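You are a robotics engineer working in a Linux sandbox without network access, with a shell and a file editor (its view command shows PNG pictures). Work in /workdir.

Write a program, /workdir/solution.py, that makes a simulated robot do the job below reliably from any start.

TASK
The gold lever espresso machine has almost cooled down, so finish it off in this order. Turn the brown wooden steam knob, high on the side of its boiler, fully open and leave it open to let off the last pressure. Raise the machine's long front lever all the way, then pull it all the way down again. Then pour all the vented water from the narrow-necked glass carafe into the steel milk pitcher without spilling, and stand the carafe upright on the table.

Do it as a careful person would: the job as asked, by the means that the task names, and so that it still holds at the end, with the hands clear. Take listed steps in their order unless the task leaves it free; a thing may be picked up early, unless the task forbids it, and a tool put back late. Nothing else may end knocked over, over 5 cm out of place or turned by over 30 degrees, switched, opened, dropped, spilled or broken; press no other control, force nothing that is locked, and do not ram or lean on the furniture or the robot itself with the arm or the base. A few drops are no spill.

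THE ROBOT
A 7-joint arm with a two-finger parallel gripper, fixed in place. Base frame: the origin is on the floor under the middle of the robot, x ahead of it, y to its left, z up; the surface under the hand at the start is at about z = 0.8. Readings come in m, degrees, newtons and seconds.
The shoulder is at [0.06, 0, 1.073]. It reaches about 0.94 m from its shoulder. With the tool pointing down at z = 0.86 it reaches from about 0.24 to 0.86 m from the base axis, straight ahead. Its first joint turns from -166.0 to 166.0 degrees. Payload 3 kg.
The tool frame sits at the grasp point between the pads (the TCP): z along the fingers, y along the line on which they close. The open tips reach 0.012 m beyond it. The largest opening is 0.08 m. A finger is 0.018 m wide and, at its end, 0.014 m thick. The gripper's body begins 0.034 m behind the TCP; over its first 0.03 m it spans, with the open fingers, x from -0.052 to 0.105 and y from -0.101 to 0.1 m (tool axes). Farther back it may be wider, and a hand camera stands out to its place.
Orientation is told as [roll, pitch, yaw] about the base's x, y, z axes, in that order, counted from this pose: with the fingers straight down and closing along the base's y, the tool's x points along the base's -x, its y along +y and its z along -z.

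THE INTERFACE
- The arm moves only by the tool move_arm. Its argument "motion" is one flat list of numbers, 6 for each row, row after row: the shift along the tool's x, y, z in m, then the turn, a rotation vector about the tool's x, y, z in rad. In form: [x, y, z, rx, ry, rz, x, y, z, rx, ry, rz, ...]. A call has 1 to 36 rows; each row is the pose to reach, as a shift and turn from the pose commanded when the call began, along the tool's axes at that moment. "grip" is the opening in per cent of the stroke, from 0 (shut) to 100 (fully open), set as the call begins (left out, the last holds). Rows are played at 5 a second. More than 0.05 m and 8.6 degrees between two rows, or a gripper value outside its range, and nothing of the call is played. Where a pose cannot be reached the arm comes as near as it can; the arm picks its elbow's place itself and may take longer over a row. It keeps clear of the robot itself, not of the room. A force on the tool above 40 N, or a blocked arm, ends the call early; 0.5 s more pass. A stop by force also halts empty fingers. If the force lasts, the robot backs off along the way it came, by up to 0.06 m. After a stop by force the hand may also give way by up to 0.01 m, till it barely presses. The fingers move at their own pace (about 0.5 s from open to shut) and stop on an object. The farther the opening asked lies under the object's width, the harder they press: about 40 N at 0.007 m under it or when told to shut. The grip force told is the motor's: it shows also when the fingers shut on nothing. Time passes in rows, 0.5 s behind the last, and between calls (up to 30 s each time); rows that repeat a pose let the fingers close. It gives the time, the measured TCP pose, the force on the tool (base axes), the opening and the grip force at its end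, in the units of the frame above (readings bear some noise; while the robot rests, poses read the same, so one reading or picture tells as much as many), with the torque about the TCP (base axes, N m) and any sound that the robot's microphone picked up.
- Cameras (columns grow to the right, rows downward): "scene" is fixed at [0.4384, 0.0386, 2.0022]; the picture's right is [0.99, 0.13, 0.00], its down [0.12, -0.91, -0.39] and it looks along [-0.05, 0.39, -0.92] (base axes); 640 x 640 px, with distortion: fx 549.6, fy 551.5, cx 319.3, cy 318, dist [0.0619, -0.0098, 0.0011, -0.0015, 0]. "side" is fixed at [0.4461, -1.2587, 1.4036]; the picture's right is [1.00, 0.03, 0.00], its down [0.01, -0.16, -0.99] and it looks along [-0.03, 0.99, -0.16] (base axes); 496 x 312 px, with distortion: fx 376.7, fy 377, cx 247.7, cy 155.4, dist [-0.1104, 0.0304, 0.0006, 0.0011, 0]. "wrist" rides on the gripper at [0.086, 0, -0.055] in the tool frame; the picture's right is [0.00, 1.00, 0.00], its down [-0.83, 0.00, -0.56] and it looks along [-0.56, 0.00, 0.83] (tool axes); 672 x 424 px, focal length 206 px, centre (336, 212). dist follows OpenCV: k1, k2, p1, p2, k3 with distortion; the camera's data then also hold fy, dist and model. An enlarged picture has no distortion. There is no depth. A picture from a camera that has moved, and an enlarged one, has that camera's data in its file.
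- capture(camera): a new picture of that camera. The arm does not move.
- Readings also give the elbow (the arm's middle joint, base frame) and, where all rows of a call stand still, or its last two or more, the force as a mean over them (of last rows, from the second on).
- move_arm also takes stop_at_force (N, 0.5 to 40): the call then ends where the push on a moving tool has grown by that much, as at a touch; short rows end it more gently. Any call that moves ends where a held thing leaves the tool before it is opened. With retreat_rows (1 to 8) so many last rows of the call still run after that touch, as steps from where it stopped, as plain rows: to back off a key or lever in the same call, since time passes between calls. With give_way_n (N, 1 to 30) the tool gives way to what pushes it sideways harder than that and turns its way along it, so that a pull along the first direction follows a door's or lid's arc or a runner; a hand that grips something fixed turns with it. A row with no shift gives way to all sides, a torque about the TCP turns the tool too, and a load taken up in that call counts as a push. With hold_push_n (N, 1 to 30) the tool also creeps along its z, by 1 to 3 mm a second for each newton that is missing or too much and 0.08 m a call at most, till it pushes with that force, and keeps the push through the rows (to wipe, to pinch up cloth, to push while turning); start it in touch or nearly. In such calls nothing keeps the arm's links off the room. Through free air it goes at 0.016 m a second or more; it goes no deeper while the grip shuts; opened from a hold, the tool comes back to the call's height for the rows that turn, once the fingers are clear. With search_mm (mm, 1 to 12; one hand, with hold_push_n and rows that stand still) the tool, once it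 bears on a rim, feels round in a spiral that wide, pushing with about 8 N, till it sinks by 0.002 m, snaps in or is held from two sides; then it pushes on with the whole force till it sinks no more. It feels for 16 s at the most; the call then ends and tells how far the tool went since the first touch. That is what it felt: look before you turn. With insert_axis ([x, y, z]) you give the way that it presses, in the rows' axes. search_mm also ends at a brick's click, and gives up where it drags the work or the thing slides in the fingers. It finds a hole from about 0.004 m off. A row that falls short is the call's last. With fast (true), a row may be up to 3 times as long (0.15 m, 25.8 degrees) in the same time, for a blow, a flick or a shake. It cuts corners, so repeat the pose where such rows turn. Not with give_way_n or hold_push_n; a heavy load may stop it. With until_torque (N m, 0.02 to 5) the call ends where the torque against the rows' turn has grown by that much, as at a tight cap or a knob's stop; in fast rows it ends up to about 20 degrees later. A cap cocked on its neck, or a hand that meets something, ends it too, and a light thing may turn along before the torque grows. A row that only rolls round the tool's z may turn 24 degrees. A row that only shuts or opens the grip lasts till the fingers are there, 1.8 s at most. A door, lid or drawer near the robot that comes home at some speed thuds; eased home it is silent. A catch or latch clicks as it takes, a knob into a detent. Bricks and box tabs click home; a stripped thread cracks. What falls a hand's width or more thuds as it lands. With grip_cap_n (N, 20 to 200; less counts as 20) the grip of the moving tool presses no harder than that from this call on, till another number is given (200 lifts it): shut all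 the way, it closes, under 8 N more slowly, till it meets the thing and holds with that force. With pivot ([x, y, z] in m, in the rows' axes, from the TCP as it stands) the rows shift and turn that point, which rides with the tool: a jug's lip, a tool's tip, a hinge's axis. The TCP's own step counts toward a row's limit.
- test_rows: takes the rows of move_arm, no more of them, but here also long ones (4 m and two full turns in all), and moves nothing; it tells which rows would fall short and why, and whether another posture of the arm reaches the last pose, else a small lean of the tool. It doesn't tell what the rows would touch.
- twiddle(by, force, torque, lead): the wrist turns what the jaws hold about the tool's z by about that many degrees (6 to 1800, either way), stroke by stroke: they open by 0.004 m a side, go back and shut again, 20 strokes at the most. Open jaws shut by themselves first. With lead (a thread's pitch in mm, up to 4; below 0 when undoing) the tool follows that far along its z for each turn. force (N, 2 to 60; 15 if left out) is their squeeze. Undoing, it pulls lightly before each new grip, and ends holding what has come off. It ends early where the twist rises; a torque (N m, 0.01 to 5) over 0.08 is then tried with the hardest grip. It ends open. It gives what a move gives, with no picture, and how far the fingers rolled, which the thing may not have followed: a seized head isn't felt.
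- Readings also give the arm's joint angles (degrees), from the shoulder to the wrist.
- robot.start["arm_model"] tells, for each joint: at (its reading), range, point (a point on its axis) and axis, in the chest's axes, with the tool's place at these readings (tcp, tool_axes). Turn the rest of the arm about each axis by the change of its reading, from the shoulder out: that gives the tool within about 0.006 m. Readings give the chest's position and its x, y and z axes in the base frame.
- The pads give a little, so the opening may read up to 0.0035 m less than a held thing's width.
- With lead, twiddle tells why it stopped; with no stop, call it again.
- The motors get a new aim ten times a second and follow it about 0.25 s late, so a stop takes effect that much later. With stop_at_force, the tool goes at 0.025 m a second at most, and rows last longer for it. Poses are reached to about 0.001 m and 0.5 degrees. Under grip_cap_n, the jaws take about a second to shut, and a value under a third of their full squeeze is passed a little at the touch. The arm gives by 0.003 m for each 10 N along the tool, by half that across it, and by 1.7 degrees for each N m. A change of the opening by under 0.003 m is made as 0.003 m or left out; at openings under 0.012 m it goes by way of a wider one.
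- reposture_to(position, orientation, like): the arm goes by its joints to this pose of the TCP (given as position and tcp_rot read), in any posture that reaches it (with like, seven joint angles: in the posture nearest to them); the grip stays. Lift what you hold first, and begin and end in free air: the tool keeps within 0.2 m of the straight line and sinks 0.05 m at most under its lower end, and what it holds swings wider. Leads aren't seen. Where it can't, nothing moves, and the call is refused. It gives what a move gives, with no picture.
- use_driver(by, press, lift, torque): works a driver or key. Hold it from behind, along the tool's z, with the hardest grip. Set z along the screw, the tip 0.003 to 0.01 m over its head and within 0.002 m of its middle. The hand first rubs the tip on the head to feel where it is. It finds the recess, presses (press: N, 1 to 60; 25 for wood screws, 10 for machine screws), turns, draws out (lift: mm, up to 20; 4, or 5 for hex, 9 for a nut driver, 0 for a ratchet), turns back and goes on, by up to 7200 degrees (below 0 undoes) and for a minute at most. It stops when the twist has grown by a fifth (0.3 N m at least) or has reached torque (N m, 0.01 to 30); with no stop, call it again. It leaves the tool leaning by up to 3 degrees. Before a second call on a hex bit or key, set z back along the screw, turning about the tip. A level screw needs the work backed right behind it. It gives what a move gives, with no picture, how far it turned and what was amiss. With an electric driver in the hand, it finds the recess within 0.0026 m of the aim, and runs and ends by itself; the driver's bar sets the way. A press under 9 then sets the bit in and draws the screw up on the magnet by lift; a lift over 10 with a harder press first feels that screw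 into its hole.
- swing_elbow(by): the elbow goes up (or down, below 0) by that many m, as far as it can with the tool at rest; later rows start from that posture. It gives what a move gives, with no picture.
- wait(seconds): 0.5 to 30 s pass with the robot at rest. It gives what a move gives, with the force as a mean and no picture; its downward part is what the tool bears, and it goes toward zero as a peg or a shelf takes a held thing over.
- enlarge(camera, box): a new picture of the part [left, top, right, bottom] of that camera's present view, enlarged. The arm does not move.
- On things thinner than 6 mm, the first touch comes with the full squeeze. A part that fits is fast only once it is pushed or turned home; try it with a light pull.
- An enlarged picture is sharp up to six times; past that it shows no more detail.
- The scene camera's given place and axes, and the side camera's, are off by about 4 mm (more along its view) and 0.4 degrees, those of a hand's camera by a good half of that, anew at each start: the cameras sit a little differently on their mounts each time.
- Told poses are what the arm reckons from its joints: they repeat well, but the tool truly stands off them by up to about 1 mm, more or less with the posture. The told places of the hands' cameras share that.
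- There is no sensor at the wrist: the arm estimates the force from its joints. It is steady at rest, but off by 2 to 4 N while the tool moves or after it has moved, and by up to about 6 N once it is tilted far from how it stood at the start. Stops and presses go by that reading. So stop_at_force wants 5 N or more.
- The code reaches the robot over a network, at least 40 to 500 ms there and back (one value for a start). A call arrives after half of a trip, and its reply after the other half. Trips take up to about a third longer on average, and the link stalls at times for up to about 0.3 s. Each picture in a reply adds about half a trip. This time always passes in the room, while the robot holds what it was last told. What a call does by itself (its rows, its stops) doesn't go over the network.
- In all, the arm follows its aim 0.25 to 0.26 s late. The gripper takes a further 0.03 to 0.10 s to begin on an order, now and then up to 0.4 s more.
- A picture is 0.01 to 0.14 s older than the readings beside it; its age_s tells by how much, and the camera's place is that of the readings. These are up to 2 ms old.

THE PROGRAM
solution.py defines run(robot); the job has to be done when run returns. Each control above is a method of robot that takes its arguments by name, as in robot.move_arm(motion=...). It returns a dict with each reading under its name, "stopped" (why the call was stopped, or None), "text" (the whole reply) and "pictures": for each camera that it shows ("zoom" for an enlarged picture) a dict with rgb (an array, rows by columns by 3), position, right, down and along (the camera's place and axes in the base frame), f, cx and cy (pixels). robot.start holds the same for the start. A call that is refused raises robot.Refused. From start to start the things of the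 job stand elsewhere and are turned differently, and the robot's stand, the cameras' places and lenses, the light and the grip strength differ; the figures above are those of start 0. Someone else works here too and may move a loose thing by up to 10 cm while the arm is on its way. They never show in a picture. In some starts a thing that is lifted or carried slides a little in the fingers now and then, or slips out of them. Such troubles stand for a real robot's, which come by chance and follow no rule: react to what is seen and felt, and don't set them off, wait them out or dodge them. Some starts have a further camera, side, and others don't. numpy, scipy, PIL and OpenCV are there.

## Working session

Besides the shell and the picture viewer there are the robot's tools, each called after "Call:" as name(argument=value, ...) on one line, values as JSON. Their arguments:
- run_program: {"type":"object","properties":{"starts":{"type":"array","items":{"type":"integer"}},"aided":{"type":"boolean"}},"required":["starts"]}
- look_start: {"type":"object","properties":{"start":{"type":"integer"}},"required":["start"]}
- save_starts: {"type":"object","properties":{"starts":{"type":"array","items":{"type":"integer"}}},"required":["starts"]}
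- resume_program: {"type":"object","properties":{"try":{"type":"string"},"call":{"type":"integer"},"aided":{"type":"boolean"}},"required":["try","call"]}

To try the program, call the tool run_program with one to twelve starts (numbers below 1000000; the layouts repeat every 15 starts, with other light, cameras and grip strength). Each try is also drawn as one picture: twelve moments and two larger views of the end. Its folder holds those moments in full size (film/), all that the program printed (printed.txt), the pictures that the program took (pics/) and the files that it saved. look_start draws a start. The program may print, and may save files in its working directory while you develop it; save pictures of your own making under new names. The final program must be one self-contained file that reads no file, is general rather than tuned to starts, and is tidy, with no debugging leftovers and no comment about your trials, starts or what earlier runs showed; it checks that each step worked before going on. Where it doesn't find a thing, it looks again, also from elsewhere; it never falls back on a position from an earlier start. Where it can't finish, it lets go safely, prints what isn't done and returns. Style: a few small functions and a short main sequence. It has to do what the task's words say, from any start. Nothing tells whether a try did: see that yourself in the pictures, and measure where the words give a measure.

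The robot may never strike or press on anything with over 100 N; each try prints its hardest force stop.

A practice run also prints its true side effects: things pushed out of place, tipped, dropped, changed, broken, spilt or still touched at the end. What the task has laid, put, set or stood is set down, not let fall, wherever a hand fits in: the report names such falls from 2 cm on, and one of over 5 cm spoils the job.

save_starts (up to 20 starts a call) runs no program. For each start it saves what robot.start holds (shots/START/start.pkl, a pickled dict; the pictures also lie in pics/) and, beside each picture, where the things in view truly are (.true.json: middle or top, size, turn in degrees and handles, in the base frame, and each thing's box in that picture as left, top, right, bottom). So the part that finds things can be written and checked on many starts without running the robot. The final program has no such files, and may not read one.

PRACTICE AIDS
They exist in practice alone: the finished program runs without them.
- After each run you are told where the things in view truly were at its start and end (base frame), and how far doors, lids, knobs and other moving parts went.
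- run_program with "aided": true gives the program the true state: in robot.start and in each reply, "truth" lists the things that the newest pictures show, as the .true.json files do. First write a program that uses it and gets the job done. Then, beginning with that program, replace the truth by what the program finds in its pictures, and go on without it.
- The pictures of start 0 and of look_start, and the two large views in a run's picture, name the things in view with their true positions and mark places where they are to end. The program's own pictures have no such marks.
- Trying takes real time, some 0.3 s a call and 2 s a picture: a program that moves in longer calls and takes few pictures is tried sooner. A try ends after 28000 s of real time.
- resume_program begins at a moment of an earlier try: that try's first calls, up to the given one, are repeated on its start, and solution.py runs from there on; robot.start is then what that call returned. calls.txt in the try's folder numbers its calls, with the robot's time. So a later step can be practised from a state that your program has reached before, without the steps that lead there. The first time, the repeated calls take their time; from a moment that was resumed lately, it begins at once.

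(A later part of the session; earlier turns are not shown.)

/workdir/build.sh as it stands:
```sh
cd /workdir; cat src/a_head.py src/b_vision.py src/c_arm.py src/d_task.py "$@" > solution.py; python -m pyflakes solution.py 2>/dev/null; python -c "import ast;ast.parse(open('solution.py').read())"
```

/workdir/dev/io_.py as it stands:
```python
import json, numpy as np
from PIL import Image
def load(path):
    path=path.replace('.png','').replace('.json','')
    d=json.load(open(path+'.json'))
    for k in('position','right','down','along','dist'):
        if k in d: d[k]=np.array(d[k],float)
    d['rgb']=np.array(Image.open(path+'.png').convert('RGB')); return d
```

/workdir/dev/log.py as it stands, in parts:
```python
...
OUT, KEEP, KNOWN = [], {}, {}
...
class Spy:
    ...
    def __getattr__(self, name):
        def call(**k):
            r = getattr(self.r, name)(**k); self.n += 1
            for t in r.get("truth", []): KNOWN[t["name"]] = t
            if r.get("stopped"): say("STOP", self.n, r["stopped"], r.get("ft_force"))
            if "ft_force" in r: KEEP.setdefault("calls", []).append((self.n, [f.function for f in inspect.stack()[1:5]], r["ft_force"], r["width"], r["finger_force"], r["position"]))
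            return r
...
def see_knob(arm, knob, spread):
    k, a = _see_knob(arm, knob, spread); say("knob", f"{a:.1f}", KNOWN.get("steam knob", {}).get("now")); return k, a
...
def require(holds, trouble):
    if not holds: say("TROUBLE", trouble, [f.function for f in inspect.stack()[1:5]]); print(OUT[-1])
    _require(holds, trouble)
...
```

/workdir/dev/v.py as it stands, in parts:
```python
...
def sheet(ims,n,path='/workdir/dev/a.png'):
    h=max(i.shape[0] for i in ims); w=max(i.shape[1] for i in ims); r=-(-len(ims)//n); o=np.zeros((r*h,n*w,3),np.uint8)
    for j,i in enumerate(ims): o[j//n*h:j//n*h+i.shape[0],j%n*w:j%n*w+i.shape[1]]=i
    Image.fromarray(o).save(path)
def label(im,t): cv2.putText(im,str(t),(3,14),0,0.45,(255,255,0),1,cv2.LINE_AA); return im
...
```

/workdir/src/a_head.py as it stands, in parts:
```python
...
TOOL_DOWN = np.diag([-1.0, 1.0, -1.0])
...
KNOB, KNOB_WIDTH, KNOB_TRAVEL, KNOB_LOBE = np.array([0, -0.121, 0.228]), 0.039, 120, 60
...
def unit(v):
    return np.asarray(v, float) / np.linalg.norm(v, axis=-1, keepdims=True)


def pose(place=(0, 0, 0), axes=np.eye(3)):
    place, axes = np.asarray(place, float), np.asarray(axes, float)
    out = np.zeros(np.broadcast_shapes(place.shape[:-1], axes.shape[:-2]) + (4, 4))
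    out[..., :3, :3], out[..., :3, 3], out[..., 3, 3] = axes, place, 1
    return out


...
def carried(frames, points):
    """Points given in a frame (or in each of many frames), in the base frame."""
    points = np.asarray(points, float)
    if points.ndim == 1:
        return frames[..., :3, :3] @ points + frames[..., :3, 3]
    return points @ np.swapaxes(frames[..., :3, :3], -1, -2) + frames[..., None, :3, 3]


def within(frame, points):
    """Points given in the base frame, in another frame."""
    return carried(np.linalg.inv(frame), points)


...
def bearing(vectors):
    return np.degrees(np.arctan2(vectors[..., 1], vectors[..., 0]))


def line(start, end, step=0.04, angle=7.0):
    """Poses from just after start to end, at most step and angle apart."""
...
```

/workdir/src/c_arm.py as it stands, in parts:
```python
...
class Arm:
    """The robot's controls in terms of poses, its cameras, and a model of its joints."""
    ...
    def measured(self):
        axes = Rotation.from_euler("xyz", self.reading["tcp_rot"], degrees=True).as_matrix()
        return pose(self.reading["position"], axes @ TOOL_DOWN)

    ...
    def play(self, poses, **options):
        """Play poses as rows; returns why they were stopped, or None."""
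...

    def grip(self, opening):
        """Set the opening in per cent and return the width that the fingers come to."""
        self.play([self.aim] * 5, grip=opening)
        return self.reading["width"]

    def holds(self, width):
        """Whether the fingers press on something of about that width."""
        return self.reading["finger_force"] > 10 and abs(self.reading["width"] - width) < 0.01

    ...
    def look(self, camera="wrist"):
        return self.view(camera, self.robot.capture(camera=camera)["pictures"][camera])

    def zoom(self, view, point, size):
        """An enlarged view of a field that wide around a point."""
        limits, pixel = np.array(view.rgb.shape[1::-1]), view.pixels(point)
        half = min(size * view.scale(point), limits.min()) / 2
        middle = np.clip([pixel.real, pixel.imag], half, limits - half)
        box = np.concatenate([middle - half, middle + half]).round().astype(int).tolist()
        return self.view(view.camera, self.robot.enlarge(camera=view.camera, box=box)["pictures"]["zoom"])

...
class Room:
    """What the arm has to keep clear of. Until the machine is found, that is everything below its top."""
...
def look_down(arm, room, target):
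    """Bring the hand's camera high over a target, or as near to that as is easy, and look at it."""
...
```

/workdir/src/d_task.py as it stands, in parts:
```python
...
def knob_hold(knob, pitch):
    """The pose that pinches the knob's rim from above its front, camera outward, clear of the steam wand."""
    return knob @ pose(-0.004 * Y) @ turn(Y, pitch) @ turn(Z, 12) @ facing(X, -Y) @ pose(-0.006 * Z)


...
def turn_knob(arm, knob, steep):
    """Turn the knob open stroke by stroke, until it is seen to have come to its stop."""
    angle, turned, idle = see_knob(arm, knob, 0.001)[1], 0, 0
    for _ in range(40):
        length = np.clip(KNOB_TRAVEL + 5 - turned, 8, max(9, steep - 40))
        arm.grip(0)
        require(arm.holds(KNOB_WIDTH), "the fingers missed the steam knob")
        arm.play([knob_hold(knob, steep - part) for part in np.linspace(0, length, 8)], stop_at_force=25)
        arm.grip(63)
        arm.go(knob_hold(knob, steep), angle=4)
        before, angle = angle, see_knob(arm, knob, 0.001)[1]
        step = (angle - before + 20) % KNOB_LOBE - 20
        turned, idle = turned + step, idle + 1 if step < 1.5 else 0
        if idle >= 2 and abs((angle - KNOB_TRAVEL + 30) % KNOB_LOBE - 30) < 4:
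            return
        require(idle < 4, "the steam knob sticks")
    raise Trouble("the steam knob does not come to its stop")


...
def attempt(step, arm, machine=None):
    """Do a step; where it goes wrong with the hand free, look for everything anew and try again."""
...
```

Call:
run_program(starts=[31,38,40], aided=true)

```text
start 31: the program ran to its end; ended at 313 s after 200 calls; force stops 0; side effects: none; picture: runs/021_start31/film.png
truly, at the start (base frame, m): steam knob middle [0.636, 0.707, 1.028], turned to 0.0 degrees (shut 0.0, open 120.0); brew lever middle [0.337, 0.578, 1.048], turned to -0.0 degrees (shut 0.0, open 62.0); glass carafe middle [0.348, 0.091, 0.871], turned 16.0 degrees; milk pitcher middle [0.587, 0.491, 0.847], turned -56.0 degrees; wooden table top [0.812, 0.176, 0.8], turned -45.0 degrees
truly, at the end (base frame, m): steam knob middle [0.636, 0.707, 1.028], turned to 0.0 degrees (shut 0.0, open 120.0); brew lever middle [0.337, 0.578, 1.048], turned to -0.0 degrees (shut 0.0, open 62.0); glass carafe middle [0.345, 0.093, 0.871], turned 16.0 degrees; milk pitcher middle [0.587, 0.491, 0.847], turned -56.0 degrees; wooden table top [0.812, 0.176, 0.8], turned -45.0 degrees; basket box lid middle [0.562, 0.153, 0.864], turned to -0.0 degrees (shut 0.0, open 150.0); basket box middle [0.562, 0.158, 0.832], turned 177.0 degrees
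truly, parts that move: steam knob turns from 0 (shut) to 120 (open) degrees: 0 at the start, 0 to 0 on the way, 0 at the end; brew lever turns from 0 (shut) to 62 (open) degrees: -0 at the start, -0 to -0 on the way, -0 at the end; piston rod slides from 0 (shut) to 36 (open) mm: -0 at the start, -0 to -0 on the way, -0 at the end; gauge needle turns from 0 (shut) to 270 (open) degrees: 7.5 at the start, 1 to 7.5 on the way, 1 at the end; steam wand turns from 0 (shut) to 55 (open) degrees: -0 at the start, -0 to -0 on the way, -0 at the end; basket box lid turns from 0 (shut) to 150 (open) degrees: -0 at the start, -0 to -0 on the way, -0 at the end
TROUBLE the carafe is not where it was ['see_again', 'empty_carafe', 'attempt', '_run']
TROUBLE the milk pitcher is not where it was ['see_again', 'pour', 'empty_carafe', 'attempt']
TROUBLE the carafe is not in the fingers as it should be ['check', 'check', 'move', 'move']

start 38: the program ran to its end; ended at 310 s after 236 calls; force stops 0; side effects: none; picture: runs/021_start38/film.png
truly, at the start (base frame, m): steam knob middle [0.742, -0.601, 1.028], turned to 0.0 degrees (shut 0.0, open 120.0); brew lever middle [0.613, -0.302, 1.048], turned to -0.0 degrees (shut 0.0, open 62.0); glass carafe middle [0.163, -0.315, 0.871], turned -114.0 degrees; milk pitcher middle [0.454, -0.609, 0.847], turned -75.0 degrees; wooden table top [0.211, -0.777, 0.8], turned -135.0 degrees
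truly, at the end (base frame, m): steam knob middle [0.742, -0.601, 1.028], turned to 0.0 degrees (shut 0.0, open 120.0); brew lever middle [0.613, -0.302, 1.048], turned to -0.0 degrees (shut 0.0, open 62.0); glass carafe middle [0.168, -0.313, 0.871], turned -113.0 degrees; milk pitcher middle [0.454, -0.609, 0.847], turned -75.0 degrees; wooden table top [0.211, -0.777, 0.8], turned -135.0 degrees; basket box lid middle [0.187, -0.524, 0.864], turned to -0.0 degrees (shut 0.0, open 150.0); basket box middle [0.191, -0.525, 0.832], turned 87.0 degrees; espresso cup middle [0.317, -0.303, 0.828], turned 135.0 degrees
truly, parts that move: steam knob turns from 0 (shut) to 120 (open) degrees: 0 at the start, 0 to 0 on the way, 0 at the end; brew lever turns from 0 (shut) to 62 (open) degrees: -0 at the start, -0 to -0 on the way, -0 at the end; piston rod slides from 0 (shut) to 36 (open) mm: -0 at the start, -0 to -0 on the way, -0 at the end; gauge needle turns from 0 (shut) to 270 (open) degrees: 7.5 at the start, 1 to 7.5 on the way, 1 at the end; steam wand turns from 0 (shut) to 55 (open) degrees: -0 at the start, -0 to -0 on the way, -0 at the end; basket box lid turns from 0 (shut) to 150 (open) degrees: -0 at the start, -0 to -0 on the way, -0 at the end
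TROUBLE the carafe is not where it was ['see_again', 'empty_carafe', 'attempt', '_run']
TROUBLE the milk pitcher is not where it was ['see_again', 'pour', 'empty_carafe', 'attempt']
TROUBLE the carafe is not in the fingers as it should be ['check', 'check', 'move', 'move']

start 40: the program ran to its end; ended at 297 s after 197 calls; force stops 0; side effects: none; picture: runs/021_start40/film.png
truly, at the start (base frame, m): steam knob middle [0.707, -0.636, 1.028], turned to 0.0 degrees (shut 0.0, open 120.0); brew lever middle [0.578, -0.337, 1.048], turned to -0.0 degrees (shut 0.0, open 62.0); glass carafe middle [0.056, -0.424, 0.871], turned 124.0 degrees; milk pitcher middle [0.469, -0.725, 0.847], turned -112.0 degrees; wooden table top [0.176, -0.812, 0.8], turned -135.0 degrees
truly, at the end (base frame, m): steam knob middle [0.707, -0.636, 1.028], turned to 0.0 degrees (shut 0.0, open 120.0); brew lever middle [0.578, -0.337, 1.048], turned to -0.0 degrees (shut 0.0, open 62.0); glass carafe middle [0.051, -0.425, 0.871], turned 130.0 degrees; milk pitcher middle [0.469, -0.725, 0.847], turned -112.0 degrees; wooden table top [0.176, -0.812, 0.8], turned -135.0 degrees; basket box lid middle [0.225, -0.633, 0.864], turned to -0.0 degrees (shut 0.0, open 150.0)
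truly, parts that move: steam knob turns from 0 (shut) to 120 (open) degrees: 0 at the start, 0 to 0 on the way, 0 at the end; brew lever turns from 0 (shut) to 62 (open) degrees: -0 at the start, -0 to -0 on the way, -0 at the end; piston rod slides from 0 (shut) to 36 (open) mm: -0 at the start, -0 to -0 on the way, -0 at the end; gauge needle turns from 0 (shut) to 270 (open) degrees: 7.5 at the start, 1 to 7.5 on the way, 1 at the end; steam wand turns from 0 (shut) to 55 (open) degrees: -0 at the start, -0 to -0 on the way, -0 at the end; basket box lid turns from 0 (shut) to 150 (open) degrees: -0 at the start, -0 to -0 on the way, -0 at the end; tamper box lid turns from 0 (shut) to 150 (open) degrees: -0 at the start, -0 to -0 on the way, -0 at the end
TROUBLE the carafe is not where it was ['see_again', 'empty_carafe', 'attempt', '_run']
TROUBLE the milk pitcher is not where it was ['see_again', 'pour', 'empty_carafe', 'attempt']
TROUBLE the carafe is not in the fingers as it should be ['check', 'check', 'move', 'move']
```

```bash
cd /workdir && python - <<'E'
import json
T=json.load(open('shots/17/pics/000_scene.true.json'))['things']
print([t['name'] for t in T])
E
cat > dev/needle.py <<'E'

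def _run(robot):
    arm = Arm(robot)
    machine = attempt(open_knob, arm)
    print("knob done", arm.reading["time_s"])
    look_down(arm, Room(machine), carried(machine, (0, 0.05, 0.3)))
    for i in range(6):
        r = robot.wait(seconds=30 if i else 1)
        arm.zoom(arm.look(), carried(machine, (-0.008, 0.097, 0.305)), 0.1)
        print(r["time_s"], KNOWN.get("gauge needle", {}).get("now"), [k for k in r if k not in ("text",)] if not i else "", r["text"][-80:] if "sound" in r["text"] else "")
E
sh build.sh dev/log.py dev/needle.py
```

```text
['steam knob', 'brew lever', 'glass carafe', 'milk pitcher', 'wooden table']
```

Call:
run_program(starts=[32], aided=true)

```text
start 32: the program ran to its end; ended at 299 s after 133 calls; force stops 2, the hardest at 40 N; side effects: none; picture: runs/022_start32/film.png
truly, at the start (base frame, m): steam knob middle [0.636, 0.707, 1.028], turned to 0.0 degrees (shut 0.0, open 120.0); brew lever middle [0.337, 0.578, 1.048], turned to -0.0 degrees (shut 0.0, open 62.0); glass carafe middle [0.351, 0.096, 0.871], turned -45.0 degrees; milk pitcher middle [0.546, 0.45, 0.847], turned -23.0 degrees; wooden table top [0.812, 0.176, 0.8], turned -45.0 degrees
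truly, at the end (base frame, m): steam knob middle [0.637, 0.708, 1.028], turned to 120.0 degrees (shut 0.0, open 120.0); brew lever middle [0.338, 0.577, 1.048], turned to -0.0 degrees (shut 0.0, open 62.0); glass carafe middle [0.351, 0.096, 0.871], turned -45.0 degrees; milk pitcher middle [0.546, 0.45, 0.847], turned -23.0 degrees; wooden table top [0.812, 0.176, 0.8], turned -45.0 degrees; piston rod middle [0.469, 0.708, 1.072], slid to -0.0 (shut 0.0, open 0.036); gauge needle middle [0.47, 0.845, 1.102], turned to 0.3 degrees (shut 0.0, open 270.0); boiler cap middle [0.552, 0.792, 1.094], turned -45.0 degrees; portafilter middle [0.406, 0.713, 0.948], turned 175.0 degrees; steam wand middle [0.6, 0.676, 0.984], turned to -0.0 degrees (shut 0.0, open 55.0)
truly, parts that move: steam knob turns from 0 (shut) to 120 (open) degrees: 0 at the start, 0 to 120 on the way, 120 at the end; brew lever turns from 0 (shut) to 62 (open) degrees: -0 at the start, -0 to -0 on the way, -0 at the end; piston rod slides from 0 (shut) to 36 (open) mm: -0 at the start, -0 to -0 on the way, -0 at the end; gauge needle turns from 0 (shut) to 270 (open) degrees: 7.5 at the start, 0.3 to 7.5 on the way, 0.3 at the end; steam wand turns from 0 (shut) to 55 (open) degrees: -0 at the start, -0 to -0 on the way, -0 at the end; boiler switch turns from 0 (shut) to 50 (open) degrees: -0 at the start, -0 to -0 on the way, -0 at the end; dial turns from 0 (shut) to 355 (open) degrees: 0 at the start, 0 to 0 on the way, 0 at the end
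knob done 138.5
144.6 0.3 ['stopped', 'time_s', 'position', 'tcp_rot', 'ft_force', 'mean force', 'moment', 'width', 'finger_force', 'joint angles', 'elbow', 'chest position', 'chest axes', 'stops so far', 'truth', 'pictures'] 
175.4 0.3  
206.2 0.3  
237.0 0.3  
267.8 0.3  
298.7 0.3
```

```bash
cd /workdir && cat runs/022_start32/log.txt | cut -c1-250; python - <<'E'
import pickle, numpy as np
K=pickle.load(open('/workdir/runs/022_start32/keep.pkl','rb'))
for c in K['calls']:
    if c[0]>70 and c[0]<118: print(c[0],c[1][:3],c[2],c[3],c[4],c[5])
E
```

```text
fit calibrate finger_shape wrist 0.57 
fit settle machine_shape scene 0.51 [-2.8 -6.3  0. ]
fit settle machine_shape scene 0.51 [-2.5 -5.9  0. ]
fit settle machine_shape wrist 0.50 [2.9 2.3 0. ]
fit settle machine_shape wrist 0.49 [3.  2.2 0. ]
fit open_knob machine_shape wrist 0.55 [0.7 0.4 1.8]
knob 0.4 0.0
knob -0.1 0.0
knob 9.3 9.4
knob 19.8 19.7
knob 29.9 29.5
knob -20.2 39.5
knob -10.2 49.8
knob -0.6 59.3
knob 9.0 69.0
knob 18.6 78.6
knob 28.8 88.4
knob -21.9 98.0
knob -11.3 108.5
knob -1.6 118.4
STOP 93 stopped in row 6: the force on the tool passed its limit at 40 N (the readings are from after the stop); the commanded pose is now the measured one [-1.0, -1.6, -0.6]
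knob 0.2 120.0
STOP 99 stopped in row 6: the force on the tool passed its limit at 40 N (the readings are from after the stop); the commanded pose is now the measured one [-0.6, -1.3, -2.7]
knob -0.0 120.0
knob 0.1 120.0
cpu 6
71 ['play', 'go', 'turn_knob'] [0.0, -0.7, -0.1] 0.0504 0.0 [0.6379, 0.7027, 1.0323]
74 ['play', 'grip', 'turn_knob'] [-1.4, -2.6, 1.1] 0.0392 38.1 [0.638, 0.702, 1.0317]
75 ['play', 'turn_knob', 'open_knob'] [0.5, -1.2, -0.2] 0.0392 37.9 [0.6375, 0.7016, 1.0312]
76 ['play', 'grip', 'turn_knob'] [-0.7, -0.7, -0.3] 0.0502 0.1 [0.6379, 0.7016, 1.0322]
77 ['play', 'go', 'turn_knob'] [0.5, -1.6, -0.5] 0.0502 0.0 [0.6379, 0.7019, 1.0335]
80 ['play', 'grip', 'turn_knob'] [-2.8, -4.1, 0.5] 0.0394 37.9 [0.6377, 0.7015, 1.0323]
81 ['play', 'turn_knob', 'open_knob'] [-2.8, -6.0, -0.7] 0.0394 38.6 [0.6372, 0.7011, 1.0318]
82 ['play', 'grip', 'turn_knob'] [-0.1, -2.2, -0.8] 0.0504 0.1 [0.6372, 0.7011, 1.0317]
83 ['play', 'go', 'turn_knob'] [-0.3, -1.4, -1.0] 0.0504 0.1 [0.6382, 0.7024, 1.0327]
86 ['play', 'grip', 'turn_knob'] [-5.5, -6.5, 0.3] 0.0394 38.1 [0.6375, 0.7021, 1.0321]
87 ['play', 'turn_knob', 'open_knob'] [-2.7, -3.5, -1.9] 0.0394 37.7 [0.6372, 0.7016, 1.0315]
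88 ['play', 'grip', 'turn_knob'] [-1.5, -1.4, 2.0] 0.0504 0.0 [0.6379, 0.7017, 1.0314]
89 ['play', 'go', 'turn_knob'] [-0.7, -0.8, -0.5] 0.0504 0.1 [0.6379, 0.7027, 1.0319]
92 ['play', 'grip', 'turn_knob'] [-2.0, -4.7, -0.3] 0.0392 37.8 [0.6384, 0.7018, 1.0318]
93 ['play', 'turn_knob', 'open_knob'] [-1.0, -1.6, -0.6] 0.0392 37.7 [0.6383, 0.7017, 1.0315]
94 ['play', 'grip', 'turn_knob'] [-1.5, -1.5, -0.8] 0.0502 0.1 [0.6384, 0.7016, 1.0315]
95 ['play', 'go', 'turn_knob'] [-2.1, -1.1, -1.3] 0.0502 0.0 [0.6374, 0.7015, 1.0329]
98 ['play', 'grip', 'turn_knob'] [-1.3, -4.0, -1.2] 0.0392 37.9 [0.6377, 0.7011, 1.0331]
99 ['play', 'turn_knob', 'open_knob'] [-0.6, -1.3, -2.7] 0.0394 38.1 [0.6379, 0.7012, 1.0324]
100 ['play', 'grip', 'turn_knob'] [-0.5, -1.7, -2.8] 0.0504 0.0 [0.6379, 0.7012, 1.0324]
101 ['play', 'go', 'turn_knob'] [-1.6, -2.6, -0.2] 0.0504 0.1 [0.6381, 0.7018, 1.0318]
104 ['play', 'grip', 'turn_knob'] [-1.8, -2.5, -0.4] 0.0392 38.1 [0.6382, 0.7017, 1.032]
105 ['play', 'turn_knob', 'open_knob'] [4.5, 4.7, 0.1] 0.0394 37.8 [0.6383, 0.7016, 1.0306]
106 ['play', 'grip', 'turn_knob'] [-2.0, -2.2, -0.8] 0.0504 0.1 [0.6383, 0.7017, 1.0306]
107 ['play', 'go', 'turn_knob'] [-0.2, -1.9, -1.2] 0.0504 0.1 [0.6371, 0.7009, 1.0342]
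110 ['play', 'grip', 'back_off'] [-0.3, -1.9, -1.2] 0.0504 0.1 [0.637, 0.7011, 1.0343]
111 ['play', 'back_off', 'open_knob'] [-0.3, -0.3, -1.0] 0.0504 0.0 [0.5906, 0.6114, 1.1444]
112 ['play', 'rise', 'begin'] [0.5, -1.1, -2.4] 0.0504 0.1 [0.5911, 0.611, 1.1893]
113 ['swing', 'begin', 'look_down'] [-0.4, -1.6, -1.4] 0.0504 0.1 [0.4424, 0.6368, 1.2313]
114 ['swing', 'begin', 'look_down'] [1.2, 0.5, -1.2] 0.0504 0.0 [0.3344, 0.6032, 1.3054]
116 ['_run', 'run', '<module>'] [1.6, 0.6, -1.6] 0.0504 0.1 [0.3344, 0.6035, 1.3051]
```

```bash
cd /workdir && python - <<'E'
p='src/d_task.py'; s=open(p).read()
s=s.replace("""        arm.grip(0)
        require(arm.holds(KNOB_WIDTH)""","""        arm.grip(0, squeeze=20)
        require(arm.holds(KNOB_WIDTH)""")
s=s.replace("np.linspace(0, length, 8)], stop_at_force=25)","np.linspace(0, length, 8)], until_torque=0.5)")
open(p,'w').write(s)
p='src/c_arm.py'; s=open(p).read()
s=s.replace('''    def grip(self, opening):
        """Set the opening in per cent and return the width that the fingers come to."""
        self.play([self.aim] * 5, grip=opening)
        return self.reading["width"]
''','''    def grip(self, opening, squeeze=200):
        """Set the opening in per cent; the fingers press with squeeze newtons at most."""
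        self.play([self.aim] * 5, grip=opening, grip_cap_n=squeeze)
''')
open(p,'w').write(s)
p='dev/log.py'; s=open(p).read()
s=s.replace('r["finger_force"], r["position"]))','r["finger_force"], r["position"], r["moment"], r["tcp_rot"], r["time_s"]))')
open(p,'w').write(s)
E
cat > dev/knobonly.py <<'E'

def _run(robot):
    arm = Arm(robot)
    machine = attempt(open_knob, arm)
    KEEP["machine"] = machine
E
cat > dev/kn.py <<'E'
import pickle, numpy as np, sys
for r in sys.argv[1:]:
    K=pickle.load(open(f'/workdir/runs/{r}/keep.pkl','rb')); ax=K['machine'][:3,1]; C=K['calls']
    print(r); L=open(f'/workdir/runs/{r}/log.txt').read().split('\n')
    print(' knob',' '.join(l.split()[2] if l.startswith('knob') else 'STOP' for l in L if l.startswith(('knob','STOP'))))
    S=[i for i,c in enumerate(C) if c[1][:2]==['play','turn_knob']]
    print(' shut',' '.join('%.2f'%(ax@C[i-1][6]) for i in S)); print(' turn',' '.join('%.2f'%(ax@C[i][6]) for i in S)); print(' |F| ',' '.join('%4.0f'%np.linalg.norm(C[i][2]) for i in S)); print(' grip',' '.join('%4.0f'%C[i-1][4] for i in S))
E
sh build.sh dev/log.py dev/knobonly.py
```

```text
(no output)
```

Call:
run_program(starts=[32,25,28,36], aided=true)

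```text
start 32: the program ran to its end; ended at 166 s after 123 calls; force stops 0; side effects: none; picture: runs/023_start32/film.png
truly, at the start (base frame, m): steam knob middle [0.636, 0.707, 1.028], turned to 0.0 degrees (shut 0.0, open 120.0); brew lever middle [0.337, 0.578, 1.048], turned to -0.0 degrees (shut 0.0, open 62.0); glass carafe middle [0.351, 0.096, 0.871], turned -45.0 degrees; milk pitcher middle [0.546, 0.45, 0.847], turned -23.0 degrees; wooden table top [0.812, 0.176, 0.8], turned -45.0 degrees
truly, at the end (base frame, m): steam knob middle [0.636, 0.708, 1.028], turned to 120.0 degrees (shut 0.0, open 120.0); brew lever middle [0.337, 0.577, 1.048], turned to -0.0 degrees (shut 0.0, open 62.0); glass carafe middle [0.351, 0.096, 0.871], turned -45.0 degrees; milk pitcher middle [0.546, 0.45, 0.847], turned -23.0 degrees; wooden table top [0.812, 0.176, 0.8], turned -45.0 degrees; steam wand middle [0.599, 0.675, 0.984], turned to -0.0 degrees (shut 0.0, open 55.0); piston rod middle [0.468, 0.709, 1.072], slid to -0.0 (shut 0.0, open 0.036); boiler cap middle [0.551, 0.792, 1.094], turned -45.0 degrees; portafilter middle [0.406, 0.714, 0.949], turned 175.0 degrees; lever espresso machine middle [0.482, 0.738, 0.967], turned -45.0 degrees; drip grate middle [0.442, 0.682, 0.831], turned -45.0 degrees; lever espresso machine plug middle [0.868, 0.741, 0.93], turned -45.0 degrees; drip tray middle [0.442, 0.682, 0.821], turned -45.0 degrees; lever espresso machine cord middle [0.78, 0.787, 0.818]
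truly, parts that move: steam knob turns from 0 (shut) to 120 (open) degrees: 0 at the start, 0 to 120 on the way, 120 at the end; brew lever turns from 0 (shut) to 62 (open) degrees: -0 at the start, -0 to -0 on the way, -0 at the end; piston rod slides from 0 (shut) to 36 (open) mm: -0 at the start, -0 to -0 on the way, -0 at the end; gauge needle turns from 0 (shut) to 270 (open) degrees: 7.5 at the start, 7.5 to 7.5 on the way, 7.5 at the end; steam wand turns from 0 (shut) to 55 (open) degrees: -0 at the start, -0 to -0 on the way, -0 at the end; boiler switch turns from 0 (shut) to 50 (open) degrees: -0 at the start, -0 to -0 on the way, -0 at the end; dial turns from 0 (shut) to 355 (open) degrees: 0 at the start, 0 to 0 on the way, 0 at the end

start 25: the program ran to its end; ended at 194 s after 115 calls; force stops 0; side effects: none; picture: runs/023_start25/film.png
truly, at the start (base frame, m): steam knob middle [0.707, -0.636, 1.028], turned to 0.0 degrees (shut 0.0, open 120.0); brew lever middle [0.578, -0.337, 1.048], turned to -0.0 degrees (shut 0.0, open 62.0); glass carafe middle [0.056, -0.424, 0.871], turned 124.0 degrees; milk pitcher middle [0.469, -0.725, 0.847], turned -113.0 degrees; wooden table top [0.176, -0.812, 0.8], turned -135.0 degrees
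truly, at the end (base frame, m): steam knob middle [0.707, -0.636, 1.028], turned to 120.0 degrees (shut 0.0, open 120.0); brew lever middle [0.578, -0.337, 1.048], turned to -0.0 degrees (shut 0.0, open 62.0); glass carafe middle [0.056, -0.424, 0.871], turned 124.0 degrees; milk pitcher middle [0.469, -0.725, 0.847], turned -113.0 degrees; wooden table top [0.176, -0.812, 0.8], turned -135.0 degrees; steam wand middle [0.675, -0.599, 0.984], turned to -0.0 degrees (shut 0.0, open 55.0); piston rod middle [0.709, -0.468, 1.072], slid to -0.0 (shut 0.0, open 0.036); boiler cap middle [0.792, -0.552, 1.094], turned -135.0 degrees; portafilter middle [0.714, -0.406, 0.949], turned 85.0 degrees; lever espresso machine middle [0.738, -0.482, 0.967], turned -135.0 degrees; drip grate middle [0.682, -0.442, 0.831], turned -135.0 degrees; lever espresso machine plug middle [0.741, -0.868, 0.93], turned -135.0 degrees; drip tray middle [0.682, -0.442, 0.821], turned -135.0 degrees; lever espresso machine cord middle [0.787, -0.78, 0.818]; espresso cup middle [0.429, -0.358, 0.828], turned 65.0 degrees; espresso cup middle [0.354, -0.411, 0.828], turned 135.0 degrees
truly, parts that move: steam knob turns from 0 (shut) to 120 (open) degrees: 0 at the start, 0 to 120 on the way, 120 at the end; brew lever turns from 0 (shut) to 62 (open) degrees: -0 at the start, -0 to -0 on the way, -0 at the end; piston rod slides from 0 (shut) to 36 (open) mm: -0 at the start, -0 to -0 on the way, -0 at the end; gauge needle turns from 0 (shut) to 270 (open) degrees: 7.5 at the start, 6.4 to 7.5 on the way, 6.4 at the end; steam wand turns from 0 (shut) to 55 (open) degrees: -0 at the start, -0 to -0 on the way, -0 at the end; dial turns from 0 (shut) to 355 (open) degrees: 0 at the start,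 0 to 0 on the way, 0 at the end

start 28: the program ran to its end; ended at 55 s after 39 calls; force stops 0; side effects: none; picture: runs/023_start28/film.png
truly, at the start (base frame, m): steam knob middle [0.672, 0.672, 1.028], turned to 0.0 degrees (shut 0.0, open 120.0); brew lever middle [0.373, 0.542, 1.048], turned to -0.0 degrees (shut 0.0, open 62.0); glass carafe middle [0.361, 0.064, 0.871], turned 143.0 degrees; milk pitcher middle [0.55, 0.263, 0.847], turned 68.0 degrees; wooden table top [0.848, 0.141, 0.8], turned -45.0 degrees
truly, at the end (base frame, m): steam knob middle [0.672, 0.672, 1.028], turned to 0.4 degrees (shut 0.0, open 120.0); brew lever middle [0.373, 0.542, 1.048], turned to -0.0 degrees (shut 0.0, open 62.0); glass carafe middle [0.361, 0.064, 0.871], turned 143.0 degrees; milk pitcher middle [0.55, 0.263, 0.847], turned 68.0 degrees; wooden table top [0.848, 0.141, 0.8], turned -45.0 degrees; piston rod middle [0.503, 0.673, 1.072], slid to -0.0 (shut 0.0, open 0.036); steam wand middle [0.634, 0.64, 0.984], turned to -0.0 degrees (shut 0.0, open 55.0); boiler cap middle [0.587, 0.757, 1.094], turned -45.0 degrees; portafilter middle [0.441, 0.679, 0.948], turned 175.0 degrees; lever espresso machine middle [0.517, 0.703, 0.967], turned -45.0 degrees; drip grate middle [0.477, 0.647, 0.831], turned -45.0 degrees; lever espresso machine plug middle [0.904, 0.706, 0.93], turned -45.0 degrees; drip tray middle [0.477, 0.647, 0.821], turned -45.0 degrees; lever espresso machine cord middle [0.815, 0.751, 0.818]
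truly, parts that move: steam knob turns from 0 (shut) to 120 (open) degrees: 0 at the start, 0 to 3.9 on the way, 0.4 at the end; brew lever turns from 0 (shut) to 62 (open) degrees: -0 at the start, -0 to -0 on the way, -0 at the end; piston rod slides from 0 (shut) to 36 (open) mm: -0 at the start, -0 to -0 on the way, -0 at the end; gauge needle turns from 0 (shut) to 270 (open) degrees: 7.5 at the start, 6.4 to 7.5 on the way, 6.4 at the end; steam wand turns from 0 (shut) to 55 (open) degrees: -0 at the start, -0 to -0 on the way, -0 at the end; boiler switch turns from 0 (shut) to 50 (open) degrees: -0 at the start, -0 to -0 on the way, -0 at the end; dial turns from 0 (shut) to 355 (open) degrees: 0 at the start, 0 to 0 on the way, 0 at the end

start 36: the program ran to its end; ended at 117 s after 75 calls; force stops 0; side effects: none; picture: runs/023_start36/film.png
truly, at the start (base frame, m): steam knob middle [0.9, 0.0, 1.028], turned to 0.0 degrees (shut 0.0, open 120.0); brew lever middle [0.597, 0.12, 1.048], turned to -0.0 degrees (shut 0.0, open 62.0); glass carafe middle [0.362, -0.36, 0.871], turned 26.0 degrees; milk pitcher middle [0.601, -0.176, 0.847], turned -93.0 degrees; wooden table top [0.649, -0.5, 0.8], turned -90.0 degrees
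truly, at the end (base frame, m): steam knob middle [0.9, 0.0, 1.028], turned to 120.0 degrees (shut 0.0, open 120.0); brew lever middle [0.597, 0.12, 1.048], turned to -0.0 degrees (shut 0.0, open 62.0); glass carafe middle [0.362, -0.36, 0.871], turned 26.0 degrees; milk pitcher middle [0.601, -0.176, 0.847], turned -93.0 degrees; wooden table top [0.649, -0.5, 0.8], turned -90.0 degrees; steam wand middle [0.851, 0.004, 0.984], turned to -0.0 degrees (shut 0.0, open 55.0); boiler cap middle [0.9, 0.12, 1.094], turned -90.0 degrees; portafilter middle [0.742, 0.168, 0.948], turned 130.0 degrees; lever espresso machine middle [0.813, 0.131, 0.967], turned -90.0 degrees; lever espresso machine plug middle [1.088, -0.14, 0.93], turned -90.0 degrees; drip grate middle [0.745, 0.12, 0.831], turned -90.0 degrees; drip tray middle [0.745, 0.12, 0.821], turned -90.0 degrees; lever espresso machine cord middle [1.058, -0.045, 0.818]
truly, parts that move: steam knob turns from 0 (shut) to 120 (open) degrees: 0 at the start, 0 to 120 on the way, 120 at the end; brew lever turns from 0 (shut) to 62 (open) degrees: -0 at the start, -0 to -0 on the way, -0 at the end; piston rod slides from 0 (shut) to 36 (open) mm: -0 at the start, -0 to -0 on the way, -0 at the end; gauge needle turns from 0 (shut) to 270 (open) degrees: 7.5 at the start, 7.5 to 7.5 on the way, 7.5 at the end; steam wand turns from 0 (shut) to 55 (open) degrees: -0 at the start, -0 to -0 on the way, -0 at the end; boiler switch turns from 0 (shut) to 50 (open) degrees: -0 at the start, -0 to -0 on the way, -0 at the end; dial turns from 0 (shut) to 355 (open) degrees: 0 at the start, 0 to 0 on the way, 0 at the end
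```

```bash
cd /workdir && python dev/kn.py $(ls runs | grep ^023_); grep -h STOP runs/023_*/log.txt | cut -c1-200 | head
```

```text
023_start25
 knob 0.0 0.0 5.2 16.9 22.7 33.9 41.0 52.4 58.8 70.4 76.8 88.4 95.0 106.4 113.1 120.0 120.0 120.0
 shut -0.48 -0.18 -0.40 -0.28 -0.23 -0.18 -0.45 -0.34 -0.29 -0.24 -0.13 -0.10 -0.28 -0.07 -0.03 -0.06
 turn -0.22 -0.06 -0.27 0.01 -0.20 0.06 -0.07 -0.20 -0.04 -0.01 -0.38 -0.26 -0.15 -0.02 0.07 0.01
 |F|     3    4    3    3    3    5    3    5    4    6    3    2    3    4    4    3
 grip   18   18   18   18   17   18   17   18   18   18   18   18   18   18   18   18
023_start28
 knob 0.0 0.0 STOP 2.0 3.1 3.8
 shut -0.03 0.32 0.15
 turn 0.03 0.20 0.25
 |F|     2    5    8
 grip   18   18   17
023_start32
 knob 0.0 0.0 4.1 13.3 22.3 32.0 40.8 50.1 58.0 68.0 STOP 71.6 76.1 85.5 93.8 102.4 112.1 120.0 120.0 120.0
 shut -0.07 -0.01 0.01 -0.25 -0.39 -0.14 0.02 -0.26 -0.15 -0.25 -0.47 -0.40 -0.01 -0.29 -0.04 -0.33 -0.11
 turn 0.20 0.01 0.15 0.18 0.25 0.06 0.09 0.07 -0.13 0.15 0.27 -0.01 -0.01 0.26 0.17 0.19 0.11
 |F|     8    2    5    5    4    7    2    4    3    6    3    6   10    9    7    9    7
 grip   18   19   19   19   19   19   19   20   19   19   19   20   19   19   18   19   19
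023_start36
 knob 0.0 0.0 20.1 39.3 58.0 76.1 93.7 111.9 STOP 120.0 120.0 120.0
 shut 0.03 -0.23 0.05 0.15 0.03 0.02 0.05 0.11 -0.05
 turn 0.32 0.32 0.42 0.48 0.46 0.30 0.12 0.13 0.42
 |F|     3    4    2    3    1    2    0    5    3
 grip   19   19   19   19   18   19   19   19   18
STOP 21 stopped in row 8: the torque grew by the amount asked; the commanded pose is now the measured one [-2.0, -0.5, 0.0]
STOP 69 stopped in row 5: the torque grew by the amount asked; the commanded pose is now the measured one [-1.8, -1.9, 0.8]
STOP 57 stopped in row 8: the torque grew by the amount asked; the commanded pose is now the measured one [0.1, -0.2, -0.2]
```

```bash
cd /workdir && cat runs/023_start28/log.txt | cut -c1-150; grep knob runs/020_start28/log.txt | tr '\n' ' '; python - <<'E'
exec(open('/workdir/dev/v.py').read())
import os
K=pickle.load(open('/workdir/runs/023_start28/keep.pkl','rb')); m=K['machine']; knob=m@pose(KNOB)
print(knob[:3,3], bearing(m[:3,0]))
for c in K['calls'][3:]:
    t=pose(c[5],Rotation.from_euler('xyz',c[7],degrees=True).as_matrix()@TOOL_DOWN); k=np.linalg.inv(knob)@t
    print(c[0],c[1][1:3],'F',(c[2]@m[:3,:3]).round(1),c[3],c[4],'knob in tool',(1000*within(t,knob[:3,3])).round(1),'pitch %.1f'%np.degrees(np.arctan2(-k[2,2],k[0,2])))
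names=sorted(f for f in os.listdir('runs/023_start28/pics') if f.endswith('zoom.png'))[-5:]
sheet([label(cv2.resize(np.array(Image.open('runs/023_start28/pics/'+n).convert('RGB')),None,fx=.6,fy=.6),n) for n in names],3)
E
```

```text
fit calibrate finger_shape wrist 0.62 
fit settle machine_shape scene 0.47 [-2.9  0.8  0. ]
fit settle machine_shape scene 0.47 [-2.9  0.2  0. ]
fit settle machine_shape wrist 0.51 [-0.   1.1  0. ]
fit settle machine_shape wrist 0.51 [0.  1.1 0. ]
fit open_knob machine_shape wrist 0.53 [2.6 0.3 1.5]
knob -0.1 0.0
knob 0.2 0.0
STOP 21 stopped in row 8: the torque grew by the amount asked; the commanded pose is now the measured one [-2.0, -0.5, 0.0]
knob 2.2 2.0
knob 63.0 3.1
knob 3.9 3.8
cpu 5
fit open_knob machine_shape wrist 0.54 [2.8 0.4 2.7] knob -0.1 0.0 knob 0.2 0.0 knob 6.0 6.1 knob 17.5 17.3 knob 29.9 29.9 knob -18.1 41.6 knob -6.4 53.6 knob -0.9 58.8 knob 10.0 69.9 knob 16.6 76.6 knob 27.0 87.1 knob 35.1 94.9 knob -15.0 104.8 knob -6.5 113.5 knob 0.2 120.0 knob 0.2 120.0 knob 0.4 120.0 [0.6741 0.6724 1.03  ] 44.903898391268555
10 ['begin', 'open_knob'] F [-0.8  1.3  0.4] 0.08 0.2 knob in tool [-41.  -87.1 198.7] pitch 66.6
11 ['begin', 'open_knob'] F [ 0.3  1.1 -0.7] 0.08 0.1 knob in tool [ -1.3  -1.3 205.4] pitch 50.8
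12 ['go', 'open_knob'] F [ 0.4 -0.6  0.4] 0.0499 0.0 knob in tool [ -2.7  -2.9 155.3] pitch 51.3
14 ['go', 'open_knob'] F [ 0.1 -0.5 -0.3] 0.0499 0.1 knob in tool [-5.2 -1.  50.9] pitch 51.2
17 ['go', 'open_knob'] F [-0.3  1.6 -0.1] 0.0499 0.1 knob in tool [-4.5 -1.1  7.1] pitch 51.2
20 ['grip', 'turn_knob'] F [-7.5  1.1  0.4] 0.0393 17.6 knob in tool [-5.1 -2.3  6.3] pitch 51.5
21 ['turn_knob', 'open_knob'] F [-1.8  1.1  0. ] 0.039 16.5 knob in tool [-5.1 -2.4  7.1] pitch 42.2
22 ['grip', 'turn_knob'] F [0.8 1.3 0.5] 0.0499 0.1 knob in tool [-5.2 -2.3  7. ] pitch 42.2
23 ['go', 'turn_knob'] F [-0.1  1.7 -0.1] 0.0499 0.1 knob in tool [-3.9 -0.5  6.9] pitch 51.2
26 ['grip', 'turn_knob'] F [-3.7  0.5 -0.5] 0.0394 17.5 knob in tool [-4.1 -2.2  6.3] pitch 51.4
27 ['turn_knob', 'open_knob'] F [-4.7 -0.6  0. ] 0.0391 16.5 knob in tool [-4.3 -2.3  7. ] pitch 40.9
28 ['grip', 'turn_knob'] F [-0.1  0.8 -0.2] 0.0501 0.0 knob in tool [-4.3 -2.3  7. ] pitch 40.9
29 ['go', 'turn_knob'] F [ 0.9  0.8 -0.4] 0.0501 0.1 knob in tool [-2.8  2.4  7.2] pitch 50.2
32 ['grip', 'turn_knob'] F [-10.8   0.2  -0.5] 0.0396 16.8 knob in tool [-3.5 -2.2  5. ] pitch 51.1
33 ['turn_knob', 'open_knob'] F [-7.5  1.1 -1. ] 0.0391 17.1 knob in tool [-3.8 -2.1  5.8] pitch 40.1
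34 ['grip', 'turn_knob'] F [-0.6  1.  -0.9] 0.0503 0.0 knob in tool [-3.8 -2.1  5.9] pitch 40.1
35 ['go', 'turn_knob'] F [-3.  -0.1 -2.6] 0.0508 2.3 knob in tool [-3.5  3.4  7.7] pitch 50.3
38 ['grip', 'back_off'] F [-1.7  0.7 -3.3] 0.0508 1.7 knob in tool [-3.4  3.4  7.9] pitch 50.1
39 ['back_off', 'open_knob'] F [0.4 1.3 0. ] 0.0503 0.1 knob in tool [ -3.6   4.1 158.2] pitch 50.0
```

View /workdir/dev/a.png

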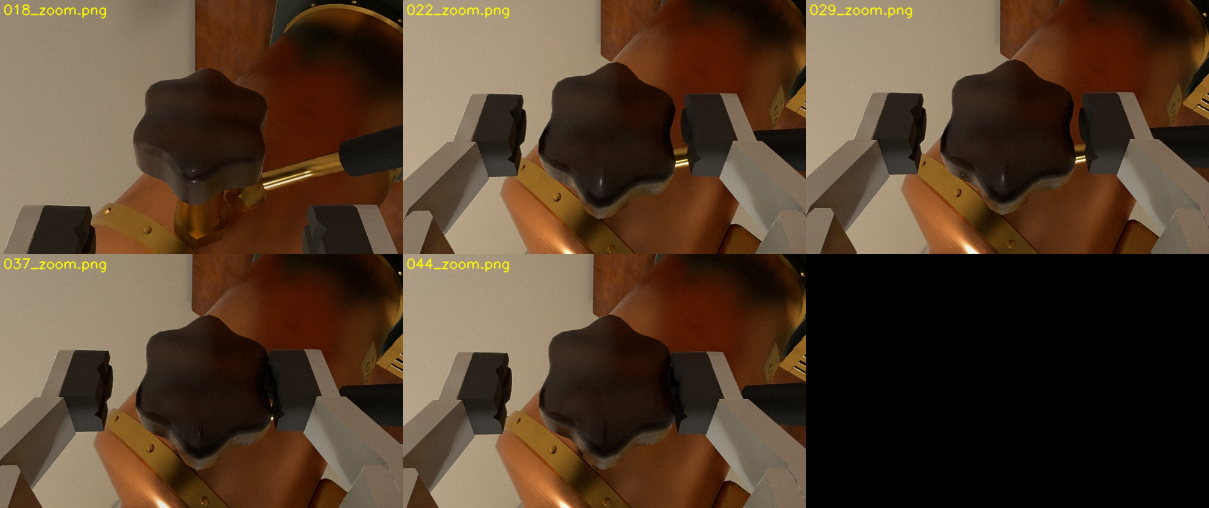

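```bash
cd /workdir && grep -n "measured()" old/*.py | head -20; cat > dev/exp.py <<'E'

def turn_knob(arm, knob, steep):
    def tell(n):
        k = np.linalg.inv(arm.aim) @ arm.measured()
        print(n, (1000 * k[:3, 3]).round(1), np.degrees(Rotation.from_matrix(k[:3, :3]).as_rotvec()).round(1), arm.reading["ft_force"], arm.reading["stopped"])
    tell("start"); print(np.round(arm.reading["joint angles"]))
    off = pose(knob[:3, :3] @ (0.0015, 0, 0.0015))
    for i in range(3):
        arm.grip(0); tell("shut")
        arm.play([off @ knob_hold(knob, steep - part) for part in np.linspace(0, 11, 8)]); tell("turn")
        if i == 0: print(arm.reading["text"])
        arm.grip(63); tell("open")
        arm.play(line(arm.aim, off @ knob_hold(knob, steep), 0.04, 4)); tell("back")
        print(see_knob(arm, knob, 0.001)[1])
    arm.play(line(arm.aim, arm.aim @ pose(-0.05 * Z))); tell("out")
    arm.play(line(arm.aim, pose(0.1 * Z) @ arm.aim)); tell("up")
    far = pose(0.15 * unit(arm.aim[:3, 3] * (1, 1, 0))) @ arm.aim; near = arm.aim
    arm.play(line(arm.aim, far)); tell("far"); print(arm.reading["text"])
    arm.play(line(arm.aim, near)); tell("near")
def _run(robot):
    arm = Arm(robot)
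    machine = attempt(open_knob, arm)
E
sh build.sh dev/log.py dev/exp.py
```

```text
21:    LOG.append(dict(tag=tag, cam=cam, zoom=at is not None, pic=pic, tool=arm.measured(), truth=dict(KNOWN), width=arm.reading["width"]))
32:    tool = arm.measured(); f, sc = fit([View(arm.robot.start["pictures"]["wrist"])], finger_shape, tool, [.003] * 3 + [0] * 3, 0.002)
41:    c = arm.measured() @ pose(CAMERA_PLACE) @ facing(CAMERA_SIGHT, X)
74:    tool = arm.measured(); v = View(pic, tool[:3, :3] @ MOUNT[0])
```

Call:
run_program(starts=[28])

```text
start 28: the program ran to its end; ended at 57 s after 41 calls; force stops 0; side effects: none; picture: runs/024_start28/film.png
truly, at the start (base frame, m): steam knob middle [0.672, 0.672, 1.028], turned to 0.0 degrees (shut 0.0, open 120.0); brew lever middle [0.373, 0.542, 1.048], turned to -0.0 degrees (shut 0.0, open 62.0); glass carafe middle [0.361, 0.064, 0.871], turned 143.0 degrees; milk pitcher middle [0.55, 0.263, 0.847], turned 68.0 degrees; wooden table top [0.848, 0.141, 0.8], turned -45.0 degrees
truly, at the end (base frame, m): steam knob middle [0.673, 0.672, 1.028], turned to 23.0 degrees (shut 0.0, open 120.0); brew lever middle [0.374, 0.541, 1.048], turned to -0.0 degrees (shut 0.0, open 62.0); glass carafe middle [0.361, 0.064, 0.871], turned 143.0 degrees; milk pitcher middle [0.55, 0.263, 0.847], turned 68.0 degrees; wooden table top [0.848, 0.141, 0.8], turned -45.0 degrees; piston rod middle [0.504, 0.673, 1.072], slid to -0.0 (shut 0.0, open 0.036); boiler cap middle [0.587, 0.757, 1.094], turned -45.0 degrees; steam wand middle [0.635, 0.64, 0.984], turned to -0.0 degrees (shut 0.0, open 55.0); portafilter middle [0.442, 0.678, 0.948], turned 175.0 degrees
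truly, parts that move: steam knob turns from 0 (shut) to 120 (open) degrees: 0 at the start, 0 to 23 on the way, 23 at the end; brew lever turns from 0 (shut) to 62 (open) degrees: -0 at the start, -0 to -0 on the way, -0 at the end; piston rod slides from 0 (shut) to 36 (open) mm: -0 at the start, -0 to -0 on the way, -0 at the end; gauge needle turns from 0 (shut) to 270 (open) degrees: 7.5 at the start, 6.4 to 7.5 on the way, 6.4 at the end; steam wand turns from 0 (shut) to 55 (open) degrees: -0 at the start, -0 to -0 on the way, -0 at the end; boiler switch turns from 0 (shut) to 50 (open) degrees: -0 at the start, -0 to -0 on the way, -0 at the end; dial turns from 0 (shut) to 355 (open) degrees: 0 at the start, 0 to 0 on the way, 0 at the end
start [-0.6  0.8  1.2] [ 0.1 -0.  -0. ] [-0.3, 1.4, 0.2] None
[ 32.  65.  33.  43. -20.  38. -90.]
shut [-0.3  2.4  1.1] [-0.1 -0.  -0. ] [-5.5, -3.6, 1.4] None
turn [0.  4.2 1.1] [-0.8  0.   0.2] [-5.3, -4.2, -0.2] None
time_s: 25.5
position: [0.6744, 0.6653, 1.0315]
tcp_rot: [-49.8, -7.8, 144.0]
ft_force: [-5.3, -4.2, -0.2]
moment: [-0.47, 0.23, -0.22]
width: 0.0391
finger_force: 28.6
joint angles: [28.0, 61.0, 32.9, 57.0, -22.7, 19.4, -89.4]
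elbow: [0.3119, 0.1848, 1.1659]
joints allow a turn about the tool's z of: [240.0, -130.0]
chest position: [0.0001, -0.0, 1.0731]
chest axes: [[1.0, 0.0, 0.0001], [0.0, 1.0, 0.0001], [-0.0001, -0.0001, 1.0]]
open [0.1 4.3 1.1] [-0.8  0.   0.2] [-0.1, 1.0, -0.2] None
back [-0.1  0.5  0.8] [-0.1 -0.2  0. ] [-0.8, 1.3, -0.2] None
5.081052493479853
shut [-0.2  4.   2.3] [-0.6 -0.2 -0. ] [-8.6, -8.0, -0.2] None
turn [-0.4  4.   1.5] [-0.7 -0.1  0.1] [-6.3, -4.2, -1.1] None
open [-0.5  4.1  1.5] [-0.7 -0.1  0.1] [-1.2, 0.5, -1.1] None
back [-0.3  0.3  0.7] [-0.1  0.   0.2] [-0.3, 1.0, -0.4] None
17.02630367380093
shut [-0.   3.8  2.3] [-0.4  0.   0.1] [-4.7, -3.2, 0.1] None
turn [0.1 3.8 1.5] [-0.6  0.1  0.2] [-3.4, -2.2, 0.5] None
open [-0.3  0.5  0.4] [-0.1  0.1  0.1] [-0.7, 0.6, -1.1] None
back [0.2 0.7 0.4] [-0.1 -0.1  0.2] [-0.4, 1.4, 0.3] None
23.05773351359641
out [-0.1  1.1  0.5] [-0.  -0.1  0.2] [-0.8, 0.3, -0.9] None
up [-1.   1.   0.8] [-0.2 -0.1  0.2] [0.3, 1.1, -0.7] None
far [-21.1 109.8 -85.4] [-0.  -0.1  0.2] [-0.4, 1.2, 0.0] None
time_s: 51.2
position: [0.6682, 0.6449, 1.1734]
tcp_rot: [-39.6, -9.5, 142.4]
ft_force: [-0.4, 1.2, 0.0]
moment: [-0.31, -0.22, -0.19]
width: 0.0501
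finger_force: 0.1
joint angles: [34.7, 60.1, 33.7, 29.0, -18.4, 55.6, -91.5]
elbow: [0.2871, 0.213, 1.1708]
out of reach, approached as far as the arm can: row 1 (row 1: the arm is stretched; short by 0.028 m and 0.0 degrees)
joints allow a turn about the tool's z of: [210.0, -120.0]
chest position: [0.0002, 0.0001, 1.0731]
chest axes: [[1.0, 0.0, 0.0], [0.0, 1.0, 0.0], [0.0, 0.0, 1.0]]
near [-21.  110.4 -85.9] [ 0.1 -0.1  0.2] [-1.4, 0.9, -0.7] None
```

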